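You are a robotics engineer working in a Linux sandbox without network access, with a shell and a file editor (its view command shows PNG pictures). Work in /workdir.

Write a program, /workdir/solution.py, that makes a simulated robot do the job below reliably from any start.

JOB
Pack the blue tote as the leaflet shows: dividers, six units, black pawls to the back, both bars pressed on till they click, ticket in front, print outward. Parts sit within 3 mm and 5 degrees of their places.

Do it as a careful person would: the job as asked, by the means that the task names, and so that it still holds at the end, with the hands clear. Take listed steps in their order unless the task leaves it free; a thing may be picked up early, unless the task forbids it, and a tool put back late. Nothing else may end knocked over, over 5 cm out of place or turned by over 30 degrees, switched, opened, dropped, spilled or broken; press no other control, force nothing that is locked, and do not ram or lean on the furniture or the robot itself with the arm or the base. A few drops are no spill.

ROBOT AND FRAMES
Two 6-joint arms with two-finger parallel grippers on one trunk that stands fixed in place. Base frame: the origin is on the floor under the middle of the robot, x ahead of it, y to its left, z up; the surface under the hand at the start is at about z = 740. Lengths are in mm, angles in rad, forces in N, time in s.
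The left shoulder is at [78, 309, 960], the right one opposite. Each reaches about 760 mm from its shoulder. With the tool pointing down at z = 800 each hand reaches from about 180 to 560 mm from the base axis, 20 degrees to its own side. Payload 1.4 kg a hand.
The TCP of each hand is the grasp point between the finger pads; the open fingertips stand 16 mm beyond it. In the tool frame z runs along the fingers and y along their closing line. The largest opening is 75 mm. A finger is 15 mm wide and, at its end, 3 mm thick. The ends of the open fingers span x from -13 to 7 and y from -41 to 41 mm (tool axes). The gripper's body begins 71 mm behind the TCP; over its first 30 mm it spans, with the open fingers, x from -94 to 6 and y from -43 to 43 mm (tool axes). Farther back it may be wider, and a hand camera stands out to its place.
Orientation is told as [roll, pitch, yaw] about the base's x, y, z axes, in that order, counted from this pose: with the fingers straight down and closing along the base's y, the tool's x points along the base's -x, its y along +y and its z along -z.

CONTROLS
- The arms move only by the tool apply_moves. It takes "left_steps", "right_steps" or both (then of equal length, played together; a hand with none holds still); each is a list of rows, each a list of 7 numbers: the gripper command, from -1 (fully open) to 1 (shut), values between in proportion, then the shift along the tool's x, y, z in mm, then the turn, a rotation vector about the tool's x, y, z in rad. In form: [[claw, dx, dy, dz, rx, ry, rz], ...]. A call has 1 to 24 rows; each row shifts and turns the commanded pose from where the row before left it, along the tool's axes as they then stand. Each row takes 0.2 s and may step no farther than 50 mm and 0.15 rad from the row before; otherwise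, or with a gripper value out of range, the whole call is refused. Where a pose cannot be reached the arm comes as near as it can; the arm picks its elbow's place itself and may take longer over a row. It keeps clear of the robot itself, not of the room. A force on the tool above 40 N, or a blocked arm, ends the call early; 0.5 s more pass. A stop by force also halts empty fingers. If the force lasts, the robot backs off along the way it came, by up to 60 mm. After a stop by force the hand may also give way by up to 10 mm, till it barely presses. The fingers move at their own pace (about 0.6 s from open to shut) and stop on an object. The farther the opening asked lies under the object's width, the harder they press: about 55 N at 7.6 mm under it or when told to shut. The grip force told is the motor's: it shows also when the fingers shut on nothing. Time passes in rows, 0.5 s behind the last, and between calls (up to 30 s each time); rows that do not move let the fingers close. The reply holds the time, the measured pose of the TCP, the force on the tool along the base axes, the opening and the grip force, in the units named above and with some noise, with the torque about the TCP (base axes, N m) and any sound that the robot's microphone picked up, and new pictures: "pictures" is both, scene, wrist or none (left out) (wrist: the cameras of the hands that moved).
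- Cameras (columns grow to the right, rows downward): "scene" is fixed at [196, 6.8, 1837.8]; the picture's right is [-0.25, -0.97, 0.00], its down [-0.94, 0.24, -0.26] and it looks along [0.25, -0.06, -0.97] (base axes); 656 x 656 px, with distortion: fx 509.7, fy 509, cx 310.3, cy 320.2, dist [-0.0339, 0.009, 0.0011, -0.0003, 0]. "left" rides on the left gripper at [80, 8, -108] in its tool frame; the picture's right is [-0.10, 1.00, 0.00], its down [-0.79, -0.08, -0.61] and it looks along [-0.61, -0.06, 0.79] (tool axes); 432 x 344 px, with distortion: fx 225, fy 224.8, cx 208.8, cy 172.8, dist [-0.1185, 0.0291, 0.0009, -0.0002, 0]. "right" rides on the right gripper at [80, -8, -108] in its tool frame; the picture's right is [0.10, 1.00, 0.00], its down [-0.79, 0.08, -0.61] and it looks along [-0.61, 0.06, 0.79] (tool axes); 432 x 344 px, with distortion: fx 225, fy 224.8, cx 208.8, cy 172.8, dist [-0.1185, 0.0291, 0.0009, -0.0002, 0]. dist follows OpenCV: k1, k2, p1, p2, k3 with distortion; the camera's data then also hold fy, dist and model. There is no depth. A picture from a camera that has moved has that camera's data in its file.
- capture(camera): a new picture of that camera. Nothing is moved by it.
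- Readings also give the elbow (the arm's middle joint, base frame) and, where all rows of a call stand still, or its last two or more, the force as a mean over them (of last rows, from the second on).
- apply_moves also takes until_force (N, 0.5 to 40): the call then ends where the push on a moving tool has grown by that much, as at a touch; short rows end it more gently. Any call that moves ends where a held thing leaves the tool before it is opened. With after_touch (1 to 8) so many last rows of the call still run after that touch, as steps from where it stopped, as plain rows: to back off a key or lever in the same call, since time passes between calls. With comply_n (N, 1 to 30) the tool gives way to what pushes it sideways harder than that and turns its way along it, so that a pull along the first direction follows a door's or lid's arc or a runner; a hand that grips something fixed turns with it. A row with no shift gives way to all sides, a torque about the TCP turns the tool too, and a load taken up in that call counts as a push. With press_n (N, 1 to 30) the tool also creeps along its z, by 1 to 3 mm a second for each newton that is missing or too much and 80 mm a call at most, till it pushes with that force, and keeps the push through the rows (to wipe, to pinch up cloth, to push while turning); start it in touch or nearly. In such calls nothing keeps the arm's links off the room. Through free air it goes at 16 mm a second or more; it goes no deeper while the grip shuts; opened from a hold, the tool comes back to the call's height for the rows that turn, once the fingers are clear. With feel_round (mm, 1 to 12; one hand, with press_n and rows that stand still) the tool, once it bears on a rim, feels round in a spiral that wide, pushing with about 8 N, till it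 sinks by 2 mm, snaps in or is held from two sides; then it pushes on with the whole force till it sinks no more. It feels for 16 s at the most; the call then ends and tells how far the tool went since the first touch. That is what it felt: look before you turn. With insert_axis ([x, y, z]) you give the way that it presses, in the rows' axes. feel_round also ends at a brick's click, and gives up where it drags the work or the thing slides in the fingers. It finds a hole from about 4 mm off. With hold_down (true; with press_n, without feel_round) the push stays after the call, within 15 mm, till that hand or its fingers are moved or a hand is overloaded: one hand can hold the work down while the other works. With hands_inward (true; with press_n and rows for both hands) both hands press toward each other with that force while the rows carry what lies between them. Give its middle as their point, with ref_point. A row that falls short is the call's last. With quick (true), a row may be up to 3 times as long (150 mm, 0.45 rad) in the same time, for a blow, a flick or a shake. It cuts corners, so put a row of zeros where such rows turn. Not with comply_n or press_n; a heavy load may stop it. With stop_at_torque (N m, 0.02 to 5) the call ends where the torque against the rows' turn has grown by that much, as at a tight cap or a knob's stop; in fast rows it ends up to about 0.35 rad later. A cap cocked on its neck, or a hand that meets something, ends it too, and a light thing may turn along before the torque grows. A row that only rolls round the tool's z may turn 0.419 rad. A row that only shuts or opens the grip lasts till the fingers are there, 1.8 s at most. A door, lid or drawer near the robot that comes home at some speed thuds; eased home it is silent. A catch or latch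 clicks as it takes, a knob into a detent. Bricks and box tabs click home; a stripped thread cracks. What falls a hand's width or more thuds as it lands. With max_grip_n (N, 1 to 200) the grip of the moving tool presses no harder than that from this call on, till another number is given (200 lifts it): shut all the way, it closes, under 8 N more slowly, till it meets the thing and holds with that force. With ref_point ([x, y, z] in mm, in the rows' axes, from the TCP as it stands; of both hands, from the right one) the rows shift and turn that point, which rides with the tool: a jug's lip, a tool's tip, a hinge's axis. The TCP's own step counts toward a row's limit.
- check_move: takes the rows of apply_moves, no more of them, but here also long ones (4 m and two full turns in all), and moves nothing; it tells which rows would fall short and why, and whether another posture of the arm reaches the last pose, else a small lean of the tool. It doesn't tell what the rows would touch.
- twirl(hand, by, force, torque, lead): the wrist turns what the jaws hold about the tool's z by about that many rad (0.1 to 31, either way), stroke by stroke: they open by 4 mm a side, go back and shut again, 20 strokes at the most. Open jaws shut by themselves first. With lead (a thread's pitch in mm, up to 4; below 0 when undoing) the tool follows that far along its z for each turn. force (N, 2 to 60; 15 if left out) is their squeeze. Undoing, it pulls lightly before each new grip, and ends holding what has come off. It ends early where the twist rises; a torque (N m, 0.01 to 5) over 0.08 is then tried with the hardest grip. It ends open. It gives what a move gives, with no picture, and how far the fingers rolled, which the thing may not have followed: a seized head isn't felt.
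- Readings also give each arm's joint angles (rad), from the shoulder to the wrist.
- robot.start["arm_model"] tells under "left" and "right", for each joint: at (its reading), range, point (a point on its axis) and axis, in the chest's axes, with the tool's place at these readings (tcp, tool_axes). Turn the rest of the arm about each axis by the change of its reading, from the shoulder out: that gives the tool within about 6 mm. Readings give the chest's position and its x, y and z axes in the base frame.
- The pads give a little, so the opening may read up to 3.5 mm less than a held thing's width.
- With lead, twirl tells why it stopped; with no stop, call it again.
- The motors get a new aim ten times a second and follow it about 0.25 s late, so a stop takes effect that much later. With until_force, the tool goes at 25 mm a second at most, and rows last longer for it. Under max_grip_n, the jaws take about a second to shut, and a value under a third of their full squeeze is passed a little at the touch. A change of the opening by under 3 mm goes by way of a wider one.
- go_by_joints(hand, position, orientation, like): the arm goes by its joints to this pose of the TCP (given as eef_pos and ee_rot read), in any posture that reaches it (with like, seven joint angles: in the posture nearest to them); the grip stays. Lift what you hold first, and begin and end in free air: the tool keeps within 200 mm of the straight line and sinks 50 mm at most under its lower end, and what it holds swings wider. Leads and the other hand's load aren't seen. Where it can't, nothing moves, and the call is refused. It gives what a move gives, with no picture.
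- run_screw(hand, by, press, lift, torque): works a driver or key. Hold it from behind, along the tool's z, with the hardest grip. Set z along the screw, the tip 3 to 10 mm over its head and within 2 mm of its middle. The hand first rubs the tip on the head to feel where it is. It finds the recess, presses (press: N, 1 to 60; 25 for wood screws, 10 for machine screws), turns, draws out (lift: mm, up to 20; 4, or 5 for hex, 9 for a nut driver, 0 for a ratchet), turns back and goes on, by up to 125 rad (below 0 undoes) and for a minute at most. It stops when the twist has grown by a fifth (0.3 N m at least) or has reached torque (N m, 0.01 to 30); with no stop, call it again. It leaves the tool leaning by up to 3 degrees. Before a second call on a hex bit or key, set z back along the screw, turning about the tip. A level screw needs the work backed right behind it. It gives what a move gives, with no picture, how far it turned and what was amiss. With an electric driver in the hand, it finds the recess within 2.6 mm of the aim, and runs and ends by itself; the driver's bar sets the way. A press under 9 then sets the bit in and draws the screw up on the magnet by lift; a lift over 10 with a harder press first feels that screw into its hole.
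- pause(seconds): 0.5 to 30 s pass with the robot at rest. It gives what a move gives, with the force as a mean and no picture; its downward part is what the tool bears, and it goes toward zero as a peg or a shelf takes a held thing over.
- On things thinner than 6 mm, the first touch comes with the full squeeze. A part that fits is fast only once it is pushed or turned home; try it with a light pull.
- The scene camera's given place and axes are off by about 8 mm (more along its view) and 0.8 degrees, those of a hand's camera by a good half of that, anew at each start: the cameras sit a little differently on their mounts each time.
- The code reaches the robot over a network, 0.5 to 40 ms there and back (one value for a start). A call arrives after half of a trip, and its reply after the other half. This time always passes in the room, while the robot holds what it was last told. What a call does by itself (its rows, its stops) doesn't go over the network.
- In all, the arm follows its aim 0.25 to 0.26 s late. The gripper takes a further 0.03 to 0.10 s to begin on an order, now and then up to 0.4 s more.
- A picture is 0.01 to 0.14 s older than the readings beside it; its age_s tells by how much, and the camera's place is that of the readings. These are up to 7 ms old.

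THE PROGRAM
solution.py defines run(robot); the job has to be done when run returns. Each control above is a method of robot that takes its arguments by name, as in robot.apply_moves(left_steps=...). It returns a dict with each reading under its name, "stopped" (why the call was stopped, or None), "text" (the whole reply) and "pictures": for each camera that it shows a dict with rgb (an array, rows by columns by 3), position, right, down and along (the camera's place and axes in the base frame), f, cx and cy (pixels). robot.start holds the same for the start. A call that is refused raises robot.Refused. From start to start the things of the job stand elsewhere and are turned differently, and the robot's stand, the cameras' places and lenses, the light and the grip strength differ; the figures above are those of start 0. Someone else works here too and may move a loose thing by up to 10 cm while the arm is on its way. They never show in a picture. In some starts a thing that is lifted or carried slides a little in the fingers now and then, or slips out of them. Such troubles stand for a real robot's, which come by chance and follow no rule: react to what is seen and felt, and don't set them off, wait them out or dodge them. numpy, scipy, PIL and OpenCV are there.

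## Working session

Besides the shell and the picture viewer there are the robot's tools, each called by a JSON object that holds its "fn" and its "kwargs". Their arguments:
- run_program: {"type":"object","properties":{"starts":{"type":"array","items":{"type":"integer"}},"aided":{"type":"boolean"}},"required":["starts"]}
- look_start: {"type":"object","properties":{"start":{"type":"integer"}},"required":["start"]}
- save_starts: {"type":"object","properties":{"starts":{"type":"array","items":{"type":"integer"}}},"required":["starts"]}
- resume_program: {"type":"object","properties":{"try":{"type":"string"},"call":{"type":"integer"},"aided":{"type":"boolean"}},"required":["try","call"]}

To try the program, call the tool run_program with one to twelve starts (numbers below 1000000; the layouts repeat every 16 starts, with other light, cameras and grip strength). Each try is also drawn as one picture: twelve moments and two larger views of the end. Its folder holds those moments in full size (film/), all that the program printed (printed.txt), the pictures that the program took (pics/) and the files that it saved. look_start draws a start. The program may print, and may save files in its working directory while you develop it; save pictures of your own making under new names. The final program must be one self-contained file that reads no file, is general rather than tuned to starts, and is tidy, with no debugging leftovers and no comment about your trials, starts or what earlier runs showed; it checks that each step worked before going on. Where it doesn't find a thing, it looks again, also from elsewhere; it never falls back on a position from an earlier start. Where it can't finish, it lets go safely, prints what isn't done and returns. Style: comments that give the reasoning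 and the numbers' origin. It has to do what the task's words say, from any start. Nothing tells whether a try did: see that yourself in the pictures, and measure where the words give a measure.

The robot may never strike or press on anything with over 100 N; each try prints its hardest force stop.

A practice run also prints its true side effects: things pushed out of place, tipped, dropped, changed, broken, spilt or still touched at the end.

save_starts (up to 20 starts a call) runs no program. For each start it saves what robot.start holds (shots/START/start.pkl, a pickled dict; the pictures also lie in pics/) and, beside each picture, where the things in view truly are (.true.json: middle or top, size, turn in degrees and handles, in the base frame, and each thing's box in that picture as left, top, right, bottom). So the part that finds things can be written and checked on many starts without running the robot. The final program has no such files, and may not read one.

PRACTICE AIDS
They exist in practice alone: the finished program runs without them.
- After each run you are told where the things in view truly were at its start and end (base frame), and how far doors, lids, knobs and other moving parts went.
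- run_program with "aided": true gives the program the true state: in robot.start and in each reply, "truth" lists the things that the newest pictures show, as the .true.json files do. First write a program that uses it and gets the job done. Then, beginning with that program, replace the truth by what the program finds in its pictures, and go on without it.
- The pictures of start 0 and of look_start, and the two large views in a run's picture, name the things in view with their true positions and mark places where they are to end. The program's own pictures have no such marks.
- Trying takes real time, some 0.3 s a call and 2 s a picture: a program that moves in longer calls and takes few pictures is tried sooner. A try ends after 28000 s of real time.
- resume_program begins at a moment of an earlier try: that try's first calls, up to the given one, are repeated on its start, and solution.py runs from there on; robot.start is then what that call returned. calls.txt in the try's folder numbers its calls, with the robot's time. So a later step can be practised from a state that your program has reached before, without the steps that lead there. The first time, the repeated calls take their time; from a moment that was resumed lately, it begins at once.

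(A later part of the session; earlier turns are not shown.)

```bash
cd /workdir; wc -l src/* dev/*; ls runs | tail -20; cat src/a_geom.py src/b_shapes.py
```

```text
       199 src/a_geom.py
       293 src/b_shapes.py
       318 src/c_vision.py
       313 src/d_arm.py
       140 src/e_bench.py
        83 src/e_parts.py
       121 src/f_find.py
       164 src/g_hands.py
       181 src/h_job.py
    372083 dev/C0.pkl
    557872 dev/S0.pkl
    557862 dev/S1.pkl
    617048 dev/S7.pkl
        26 dev/arr.py
        18 dev/bench.py
        35 dev/cal0.py
        37 dev/cal1.py
        37 dev/cal2.py
        26 dev/cal7.py
         8 dev/crop.py
        38 dev/data.py
        26 dev/e1.py
        28 dev/e2.py
        20 dev/e3.py
        19 dev/e4.py
        46 dev/e5.py
        11 dev/e6.py
        16 dev/e7.py
        24 dev/e8.py
        26 dev/e9.py
        48 dev/exp_head.py
        47 dev/fing0.py
        36 dev/fit.py
       241 dev/free.pkl
        30 dev/free.py
         2 dev/full.py
        26 dev/k0.py
        39 dev/kin.py
        31 dev/kin_body.py
       963 dev/leaf.pkl
        11 dev/leaf.py
    215691 dev/leafA.pkl
        34 dev/lib.py
        77 dev/log_head.py
         2 dev/mk.sh
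        14 dev/mont.py
        21 dev/ortho.py
         7 dev/ov.py
        19 dev/plan0.py
        10 dev/plan1.py
        19 dev/plan2.py
        23 dev/r1.py
        31 dev/rack0.py
        62 dev/rack1.py
        18 dev/scene0.py
        66 dev/sfm.py
        13 dev/t.py
        95 dev/tote0.py
        27 dev/tote1.py
        57 dev/tote2.py
        19 dev/unit0.py
        29 dev/unit1.py
        46 dev/vis0.py
   2324972 total
005_start12
005_start6
006_start2
007_start13
007_start2
007_start5
008_start10
008_start2
009_start12
009_start2
009_start7
010_start3
010_start7
011_start2
011_start7
012_start7
013_start1
013_start13
013_start4
013_start7
import contextlib
import functools
import itertools

import cv2
import numpy as np
from scipy.ndimage import gaussian_filter1d, maximum_filter1d
from scipy.spatial import ConvexHull
from scipy.spatial.transform import Rotation

# ----------------------------------------------------------------------------
# Poses (4 x 4 matrices, mm) and the arms' kinematics
# ----------------------------------------------------------------------------

DEG = np.pi / 180
DOWN = np.diag([-1.0, 1.0, -1.0])  # the tool's axes at roll = pitch = yaw = 0
UP = np.array([0.0, 0.0, 1.0])
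SIDE = {"left": 1, "right": -1}


def rot(vector):
    return cv2.Rodrigues(np.array(vector, float))[0]


def rotvec(matrix):
    return Rotation.from_matrix(matrix).as_rotvec()


def pose(position=(0, 0, 0), axes=None):
    out = np.eye(4)
    out[:3, 3] = position
    if axes is not None:
        out[:3, :3] = axes
    return out


def flat(x, y, z, yaw=0.0):
    return pose((x, y, z), rot((0, 0, yaw)))


def inv(frame):
    return pose(-frame[:3, :3].T @ frame[:3, 3], frame[:3, :3].T)


def place(frame, points):
    return np.asarray(points, float) @ frame[:3, :3].T + frame[:3, 3]


def shifted(frame, shift):
    return pose(frame[:3, 3] + shift, frame[:3, :3])


def yaw_of(frame):
    return np.arctan2(frame[1, 0], frame[0, 0])


def wrap(angle):
    return (angle + np.pi) % (2 * np.pi) - np.pi


def unit_vectors(vectors):
    return vectors / (np.linalg.norm(vectors, axis=-1, keepdims=True) + 1e-12)


def hand_axes(yaw, lean=0.0):
    """Tool axes with a level closing line; a positive lean points the fingers ahead."""
    return rot((0, 0, yaw)) @ rot((0, -lean, 0)) @ DOWN


# Link sizes: robot.start["arm_model"] turned back to all readings zero.
UPPER_ARM = 264.0
FOREARM = np.hypot(60.0, 245.0)
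FOREARM_BEND = np.arctan2(60.0, 245.0)
WRIST_LINK = 74.0
WRIST_IN_TOOL = np.array([-44.0, 0.0, -166.3])  # where the last two axes cross
JOINT_LOW = np.array([-2.58, -1.535, 0.035, -1.535, 0.035, -2.059])
JOINT_HIGH = np.array([3.01, 2.059, 3.054, 1.535, 3.106, 2.059])
# A straight elbow (0.24) spans 516 mm. At 0.52 the span is 511 mm, and the
# command can still lead the joint by its friction.
ELBOW_LOW = 0.52


def shoulder(side):
    return np.array([60.0, 300.0 * side, 960.0])


def forward(side, joints):
    """The tool's pose, and a point on and the direction of each joint's axis."""
    steps = [(0, 0, 0), (20, 0, 0), (0, 0, UPPER_ARM), (-60, 0, 245), (0, 0, WRIST_LINK), (0, 0, 0)]
    local = [(0, 0, -side), (0, 1, 0), (0, 1, 0), (0, 1, 0), (-side, 0, 0), (0, 1, 0)]
    at, axes = shoulder(side), np.eye(3)
    points, directions = np.zeros((6, 3)), np.zeros((6, 3))
    for k in range(6):
        at = at + axes @ steps[k]
        points[k], directions[k] = at, axes @ local[k]
        axes = axes @ rot(np.multiply(local[k], joints[k]))
    axes = axes @ np.array([[1, 0, 0], [0, 0, -side], [0, side, 0]])
    return pose(at - axes @ WRIST_IN_TOOL, axes), points, directions


def inverse(side, tool):
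    """Joint angles with the elbow up, for one pose or an array of them. Beyond reach the
    elbow's angle falls below its range."""
    wrist = tool[..., :3, :3] @ WRIST_IN_TOOL + tool[..., :3, 3] - shoulder(side)
    swing = np.arctan2(wrist[..., 1], wrist[..., 0])
    out = np.stack([np.cos(swing), np.sin(swing), 0 * swing], -1)
    x, z = tool[..., :3, 0], tool[..., :3, 2]
    aside = np.arcsin(np.clip(z[..., 1] * out[..., 0] - z[..., 0] * out[..., 1], -1, 1))
    pitch = np.arctan2((z * out).sum(-1), z[..., 2]) % (2 * np.pi)
    ahead = (wrist * out).sum(-1) - 20 - WRIST_LINK * np.sin(pitch)
    above = wrist[..., 2] - WRIST_LINK * np.cos(pitch)
    cosine = (ahead**2 + above**2 - UPPER_ARM**2 - FOREARM**2) / (2 * UPPER_ARM * FOREARM)
    bend = np.arccos(np.clip(cosine, -1, 1))
    lift = np.arctan2(ahead, above) - np.arctan2(
        FOREARM * np.sin(bend), UPPER_ARM + FOREARM * np.cos(bend))
    elbow = bend + FOREARM_BEND
    level = np.cos(pitch)[..., None] * out - np.sin(pitch)[..., None] * UP
    roll = np.arctan2((np.cross(level, x) * z).sum(-1), (level * x).sum(-1))
    return np.stack([-side * swing, lift, elbow - np.maximum(cosine - 1, 0), pitch - lift - elbow,
                     np.pi / 2 + side * aside, -side * roll], -1)


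def joint_margin(joints):
    """How far the joints stay inside the range used here (rad; below 0: outside).

    0.04 rad at each end is left for the command's lead over the friction.
    """
    inside = np.minimum(joints - JOINT_LOW, JOINT_HIGH - joints).min(-1) - 0.04
    return np.minimum(inside, joints[..., 2] - ELBOW_LOW)


def gravity_torques(tool, points, directions):
    """Torque of the arm's own weight at each joint (N m), from rough link masses."""
    centres = [(points[1] + points[2]) / 2, (points[2] + points[3]) / 2, points[4],
               place(tool, (-35, 0, -100))]
    torques = np.zeros(6)
    for centre, mass, last in zip(centres, (1.4, 1.0, 0.8, 0.7), (2, 3, 4, 6)):
        lever = centre - points[:last]
        torques[:last] += 9.81e-3 * mass * (
            lever[:, 0] * directions[:last, 1] - lever[:, 1] * directions[:last, 0])
    return torques


# ----------------------------------------------------------------------------
# One Kalman filter for everything that is not known exactly
# ----------------------------------------------------------------------------


class Belief:
    """Mean and covariance of all unknowns: the arms' errors and the things' poses.

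    Frames report their pose together with a 6 x n matrix that tells how they
    move (shift at the origin, then turn) when the unknowns change.
    """

    def __init__(self):
        self.mean = np.zeros(0)
        self.cov = np.zeros((0, 0))

    def add(self, sigmas):
        block = slice(len(self.mean), len(self.mean) + len(sigmas))
        self.mean = np.r_[self.mean, np.zeros(len(sigmas))]
        self.cov = np.pad(self.cov, (0, len(sigmas)))
        self.reset(block, sigmas)
        return block

    def copy(self):
        return self.mean.copy(), self.cov.copy()

    def restore(self, state):
        self.mean, self.cov = (part.copy() for part in state)

    def reset(self, block, sigmas):
        self.fade(block, np.zeros(len(sigmas)), sigmas)

    def fade(self, block, keep, sigmas):
        """Keep only a share of what is known of a block; the rest goes back to its prior."""
        self.mean[block] *= keep
        self.cov[block] *= keep[:, None]
        self.cov[:, block] *= keep
        self.loosen(block, np.sqrt(1 - keep**2) * sigmas)

    def loosen(self, block, sigmas):
        self.cov[block, block] += np.diag(np.square(sigmas))

    def tie(self, block, index, gains):
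        """Let a block follow another unknown, besides its own spread."""
        self.cov[block] += np.outer(gains, self.cov[index])
        self.cov[:, block] += np.outer(self.cov[:, index], gains)

    def frame(self, parent, motion, nominal, block):
        """A frame that lies at nominal in its parent, but for the errors in block."""
        error = self.mean[block]
        frame = parent @ pose(nominal[:3, 3] + error[:3], rot(error[3:]) @ nominal[:3, :3])
        motion = np.zeros((6, len(self.mean))) if motion is None else motion.copy()
        axes = parent[:3, :3]
        motion[:3, block] = np.c_[axes, np.cross(frame[:3, 3], axes.T).T]
        motion[3:, block] = np.c_[np.zeros((3, 3)), axes]
        return frame, motion


# ----------------------------------------------------------------------------
# Shapes: convex solids for what hides what, and edges to find in pictures
# ----------------------------------------------------------------------------

# Typical colours (RGB) in the cameras' pictures; only their hue and rough brightness count.
COLOURS = {"blue": (50, 90, 190), "grey": (120, 120, 124), "plate": (100, 100, 103),
           "white": (215, 205, 215), "yellow": (235, 200, 70), "black": (45, 45, 45),
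           "green": (70, 130, 70), "wood": (180, 130, 100), "other": (150, 145, 145)}
MATERIAL = {name: k for k, name in enumerate(COLOURS)}
RGB = np.array(list(COLOURS.values()), float)


class Shape:
    """A rigid shape in its own frame."""

    def __init__(self):
        self.solids, self.materials, self.corners = [], [], []
        self.points, self.tangents = np.zeros((0, 3)), np.zeros((0, 3))
        self.weights, self.edge_ids = np.zeros(0), np.zeros(0, int)

    def hull(self, corners, material):
        corners = np.array(corners, float)
        planes = np.unique(ConvexHull(corners).equations.round(4) + 0.0, axis=0)
        self.solids.append(planes[np.argsort(-planes[:, 2])])  # the top face comes first
        self.materials.append(MATERIAL[material])
        self.corners.append(corners)
        self.planes = np.concatenate(self.solids).astype(np.float32)
        self.firsts = np.cumsum([0] + [len(solid) for solid in self.solids[:-1]])
        self.low = np.concatenate(self.corners).min(0)
        self.high = np.concatenate(self.corners).max(0)

    def box(self, xs, ys, zs, material):
        self.hull(list(itertools.product(xs, ys, zs)), material)

    def prism(self, outline, zs, material):
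        self.hull([(x, y, z) for x, y in outline for z in zs], material)

    def cylinder(self, x, y, radius, zs, material):
        self.prism(ring(x, y, radius, 12), zs, material)

    def add_edge(self, points, tangents, weight):
        """Samples on one edge err together, so a long edge counts as about three samples."""
        share = weight * min(1.0, 3 / len(points))
        self.edge_ids = np.r_[self.edge_ids, np.full(len(points), self.edge_ids.max(initial=-1) + 1)]
        self.points = np.r_[self.points, points]
        self.tangents = np.r_[self.tangents, unit_vectors(tangents)]
        self.weights = np.r_[self.weights, np.full(len(points), share)]

    def line(self, start, end, weight=1.0, spacing=6.0):
        span = np.subtract(end, start, dtype=float)
        count = max(1, round(np.linalg.norm(span) / spacing))
        along = (np.arange(count)[:, None] + 0.5) / count
        self.add_edge(start + along * span, np.tile(span, (count, 1)), weight)

    def curve(self, points, weight=1.0):
        points = np.array(points, float)
        self.add_edge((points[1:] + points[:-1]) / 2, np.diff(points, axis=0), weight)

    def circle(self, x, y, z, radius, weight=1.0, count=16):
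        points = np.c_[ring(x, y, radius, count), np.full(count, z)]
        self.add_edge(points, np.roll(points, -1, 0) - np.roll(points, 1, 0), 2 * weight)

    def trace(self, origin, rays):
        """Where each ray first enters the shape (in ray lengths), the material there,
        and whether that is a top face."""
        depth = np.full(len(rays), np.inf)
        material, top = np.zeros(len(rays), int), np.zeros(len(rays), bool)
        slabs = (np.array([self.low, self.high]) - origin)[:, None] / (rays + 1e-9)
        near = np.nonzero(np.maximum(slabs.min(0).max(1), 0) < slabs.max(0).min(1))[0]
        if len(near):
            slope = rays[near].astype(np.float32) @ self.planes[:, :3].T
            slope[slope == 0] = 1e-9
            reach = -(self.planes[:, :3] @ origin.astype(np.float32) + self.planes[:, 3]) / slope
            enter = np.maximum.reduceat(np.where(slope < 0, reach, -np.inf), self.firsts, 1)
            leave = np.minimum.reduceat(np.where(slope > 0, reach, np.inf), self.firsts, 1)
            enter[(enter >= leave) | (enter < 0)] = np.inf
            first, rows = enter.argmin(1), np.arange(len(near))
            depth[near] = enter[rows, first]
            material[near] = np.array(self.materials)[first]
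            top[near] = reach[rows, self.firsts[first]] == enter[rows, first]
        return depth, material, top

    def outline(self):
        """Points on the solids' edges, some 6 mm apart."""
        points = []
        for corners in self.corners:
            pairs = {pair for face in ConvexHull(corners).simplices
                     for pair in itertools.combinations(sorted(face), 2)}
            for a, b in corners[list(pairs)]:
                points.append(np.linspace(a, b, int(np.linalg.norm(b - a) / 6) + 2))
        points = np.concatenate(points)
        return points[np.unique(np.round(points / 3), axis=0, return_index=True)[1]]

    def distance(self, points):
        """A lower bound of each point's distance from the shape (below 0: inside)."""
        heights = points @ self.planes[:, :3].T + self.planes[:, 3]
        return np.maximum.reduceat(heights, self.firsts, 1).min(1)


def ring(x, y, radius, count):
    angles = np.arange(count) * 2 * np.pi / count
    return np.c_[x + radius * np.cos(angles), y + radius * np.sin(angles)]


def finger_shape(sign, carriage):
    """A finger in the tool's frame, at opening 0: a blade that thickens toward its root.

    The corners were triangulated from the hand cameras' pictures at several openings.
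    The finger on the camera's side has its carriage in front.
    """
    shape, mirror = Shape(), np.array([1, sign, 1])
    tip, bend = (6, 2.9, 16.5), (6.3, 7.5, -10.9)
    knee, top = ((5.5, 24, -48.5), (3.1, 25.7, -68)) if carriage else ((6.4, 24.9, -53.1), (6.4, 25, -61.2))
    heel, flank, root = (-7, -0.3, 14), (-29.4, 1, -10.9), (-75, 3.6, -62)
    shape.hull(mirror * [tip, (6, 0, 16.5), heel, (-7, 2.4, 14), bend, (6.3, 0, -10.9), flank,
                         (-29.4, 6.5, -10.9)], "black")
    shape.hull(mirror * [bend, (6.3, 0, -10.9), flank, knee, top, (top[0], 2, top[2]), root,
                         (-75, *top[1:]), (-75, 2, top[2])], "black")
    for start, end in ((tip, bend), (bend, knee), (knee, top), (heel, root), (top, (-30, *top[1:]))):
        trim = 0.1 * np.subtract(end, start)
        shape.line(mirror * (start + trim), mirror * (end - trim), spacing=3)
    if carriage:
        shape.box((1, 5), (-35 * sign, 20 * sign), (-70, -61.6), "black")
        shape.line((5, -35 * sign, -70), (5, -35 * sign, -66), spacing=2)
    return shape


def palm_shape(side):
    """The gripper's body (sizes from the task), the wrist, and the camera on its stalk."""
    shape = Shape()
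    shape.box((-94, 1), (-43, 43), (-101, -70.5), "black")
    shape.line((1, -32 * side, -70.5), (1, -5 * side, -70.5), spacing=3)
    shape.cylinder(-44, 0, 33, (-200, -101), "black")
    shape.box((-20, 80), (8 * side - 9, 8 * side + 9), (-132, -116), "black")
    shape.hull(place(pose((80, 8 * side, -108), rot((0, -0.657, 0))),
                     list(itertools.product((-14, 14), (-14, 14), (-26, -1)))), "black")
    return shape


TABLE_Z = 740.0  # given in the task

# The tote, measured on close-up pictures. Its frame lies in the middle of its
# underside, x toward the back (the leaflet), y to the left.
TOTE_X, TOTE_Y, TOTE_RIM = 106.0, 134.4, 64.0
WALL, FLOOR = 2.5, 4.0
SLOT_Y, SLOT_TOP = 44.5, 58.0
SOCKET_X, SOCKET_Y = 114.0, 89.0


def tote_shape():
    shape = Shape()
    shape.box((-TOTE_X, TOTE_X), (-TOTE_Y, TOTE_Y), (0, FLOOR), "blue")
    in_x, in_y = TOTE_X - WALL, TOTE_Y - WALL
    for s in (1, -1):
        shape.box((s * in_x, s * TOTE_X), (-TOTE_Y, TOTE_Y), (0, TOTE_RIM), "blue")
        shape.box((-TOTE_X, TOTE_X), (s * in_y, s * TOTE_Y), (0, TOTE_RIM), "blue")
        shape.line((s * TOTE_X, -128, TOTE_RIM), (s * TOTE_X, 128, TOTE_RIM), 1.5, 8)
        shape.line((s * in_x, -126, TOTE_RIM), (s * in_x, 126, TOTE_RIM), 0.5, 8)
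        shape.line((-98, s * in_y, TOTE_RIM), (98, s * in_y, TOTE_RIM), 0.5, 8)
        shape.box((-70, 70), (s * TOTE_Y, s * 144.6), (59, TOTE_RIM), "blue")  # the handle
        shape.line((-66, s * 144.6, TOTE_RIM), (66, s * 144.6, TOTE_RIM), 0.7, 8)
        shape.box((-112, -TOTE_X), (s * 32, s * 41), (10, 58), "blue")  # the pocket's side
        shape.box((-5, 5), (s * 126.5, s * in_y), (FLOOR, SLOT_TOP), "blue")  # ribs
        for t in (1, -1):
            shape.box((s * 98, s * in_x), (t * 39.5, t * 49.5), (FLOOR, SLOT_TOP), "blue")
            shape.line((t * 74, s * TOTE_Y, TOTE_RIM), (t * 102, s * TOTE_Y, TOTE_RIM), 0.7, 7)
            shape.line((t * 70, s * 137, TOTE_RIM), (t * 70, s * 143, TOTE_RIM), 0.4, 3)
            shape.line((s * 105.7, t * 134.1, 10), (s * 105.7, t * 134.1, 58), 0.3, 8)
            shape.cylinder(s * SOCKET_X, t * SOCKET_Y, 8.2, (48, TOTE_RIM), "blue")
            shape.circle(s * SOCKET_X, t * SOCKET_Y, TOTE_RIM, 8.2)
            shape.circle(s * SOCKET_X, t * SOCKET_Y, TOTE_RIM, 4.1, 0.7, 12)
    shape.box((-112, -TOTE_X), (-41, 41), (10, 19), "blue")
    return shape


# A unit's frame lies under its tube, x toward the side of the pawl.
UNIT_TOP, UNIT_BODY, TUBE_RADIUS = 54.0, 28.5, 12.6
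PAWL = (28.3, -18.8)


def unit_shape():
    shape, radius = Shape(), 32.3
    angles = np.linspace(-np.pi / 2, np.pi / 2, 13)
    arc = radius * np.c_[np.cos(angles), np.sin(angles)]
    front = np.array([(-38.2, radius), (-43.7, 18), (-45.2, 0), (-44.7, -20), (-49.3, -radius)])
    shape.prism(np.r_[arc, front[:4], [(-44.7, -radius)]], (13.5, UNIT_BODY), "white")
    shape.prism([front[3], front[4], (-40, -radius)], (13.5, UNIT_BODY), "white")
    front = np.c_[[np.interp(np.arange(13) / 3, range(5), column) for column in front.T]].T
    for z, weight in ((UNIT_BODY, 1.0), (13.5, 0.5)):
        for outline in (arc[:7], arc[6:], front):
            shape.curve(np.c_[outline, np.full(len(outline), z)], weight)
        for s in (1, -1):
            shape.line((-34, s * radius, z), (-2, s * radius, z), weight, 4)
    for (x, y), top, outer, inner in (((0, 0), UNIT_TOP + 0.5, TUBE_RADIUS, 10.65), (PAWL, 35.9, 13.5, 11.7)):
        shape.cylinder(x, y, outer, (UNIT_BODY, top), "white")
        shape.cylinder(x, y, inner, (top - 1, top + 0.05), "grey")  # the dark hollow
        shape.circle(x, y, top, outer, 0.5)
        shape.circle(x, y, top, inner)
    shape.cylinder(*PAWL, 8.5, (35, 36.0), "black")
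    return shape


# The frames of dividers and ticket lie in the middle of their lower edges, x along them.
LONG, SHORT, DIVIDER_HEIGHT, DIVIDER_THICKNESS = 262.0, 205.0, 50.0, 3.0
TICKET_SIZE, TICKET_THICKNESS = 74.0, 2.0


def divider_shape(length):
    """The long divider has two notches from above, a short one has one from below."""
    shape, end, half, top = Shape(), length / 2, DIVIDER_THICKNESS / 2, DIVIDER_HEIGHT
    notches = [-SLOT_Y, SLOT_Y] if length == LONG else [0.0]
    mouth = top if length == LONG else 0.0
    ends = np.reshape([-end, *(x + d for x in notches for d in (-2, 2)), end], (-1, 2))
    shape.box((-end, end), (-half, half), (top / 2, top - mouth), "grey")
    for xs in ends:
        shape.box(xs, (-half, half), (top / 2, mouth), "grey")
    for y in (half, -half):
        for low, high in ends:
            shape.line((low + 5, y, top), (high - 5, y, top))
            shape.line((low + 5, y, 0), (high - 5, y, 0), 0.3, 9)
        for s in (1, -1):
            shape.line((s * end, y, 14), (s * end, y, top - 2), 1.0, 4)
            for x in notches:
                shape.line((x + 2 * s, y, top / 2), (x + 2 * s, y, abs(mouth - 7)), 0.4, 4)
    return shape


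def ticket_shape():
    """The print, with its green band on top, is on the side of +y."""
    shape, end, half, band = Shape(), TICKET_SIZE / 2, TICKET_THICKNESS / 2, 56.0
    shape.box((-end, end), (-half, half), (0, TICKET_SIZE), "white")
    shape.box((-end, end), (half, half + 0.05), (band, TICKET_SIZE - 0.3), "green")
    shape.line((-34, half, band), (34, half, band), 1.0, 5)
    for y in (half, -half):
        shape.line((-34, y, TICKET_SIZE), (34, y, TICKET_SIZE), 1.0, 5)
        shape.line((-34, y, 0), (34, y, 0), 0.5, 5)
        for s in (1, -1):
            shape.line((s * end, y, 2), (s * end, y, band - 2), 1.0, 5)
            shape.line((s * end, y, band + 2), (s * end, y, TICKET_SIZE - 2), 0.5, 4)
    return shape


# A bar's frame lies in the middle of its underside, x along it.
BAR_END, BAR_WIDTH, BAR_HEIGHT, PIN_LENGTH = 124.0, 18.0, 12.0, 10.0


def bar_shape():
    shape, half, corner = Shape(), BAR_WIDTH / 2, 5.0
    angles = np.linspace(0, np.pi / 2, 4)
    quarter = np.c_[BAR_END - corner + corner * np.cos(angles), half - corner + corner * np.sin(angles)]
    nose = np.r_[quarter[::-1], quarter * [1, -1]]
    shape.prism(np.r_[nose, -nose], (0, BAR_HEIGHT), "yellow")
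    for s in (1, -1):
        shape.cylinder(s * SOCKET_X, 0, 4.0, (-PIN_LENGTH, 0), "yellow")
        for z, weight in ((BAR_HEIGHT, 1.0), (0.0, 0.3)):
            shape.curve(np.c_[s * nose, np.full(len(nose), z)], weight)
            for t in (1, -1):
                shape.line((t * 3, s * half, z), (t * 116, s * half, z), 0.7 * weight, 7)
    return shape


# The rack's frame lies on the table under the middle of its plate, with the tote's axes.
RACK_TOP, CLIP_TOP = 12.0, 27.0
RACK_FROM_TOTE = (-12.0, -272.5)
LONG_ROW, SHORT_ROWS, BAR_ROWS = 4.5, (80.5, 42.5), (-33.5, -73.5)
SHORT_X, TICKET_CLIP = 35.0, (-112.0, 59.5)


def rack_shape():
    shape, x, y = Shape(), 146.0, 98.0
    shape.box((-x, x), (-y, y), (2.5, RACK_TOP), "plate")
    for s in (1, -1):
        for z, weight in ((RACK_TOP, 1.0), (2.5, 0.4)):
            shape.line((s * x, -90, z), (s * x, 90, z), weight, 8)
            shape.line((-138, s * y, z), (138, s * y, z), weight, 10)
    for row, middle in itertools.product((LONG_ROW, *SHORT_ROWS), (-25, 96)):
        for s in (1, -1):
            shape.box((middle - 8, middle + 8), (row + s * 1.8, row + s * 4), (RACK_TOP, CLIP_TOP), "plate")
    for s in (1, -1):
        shape.box(TICKET_CLIP[0] + s * np.array([1.3, 4]), TICKET_CLIP[1] + np.array([-22.5, 22.5]),
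                  (RACK_TOP, CLIP_TOP), "plate")
    return shape


def leaflet_shape():
    """The leaning board with its prop, in the tote's frame; only to keep clear of it."""
    shape = Shape()
    for x in range(149, 281, 12):
        shape.box((x, 300), (-285, 175), (0, 2 * (x + 6 - 147)), "other")
    return shape
```

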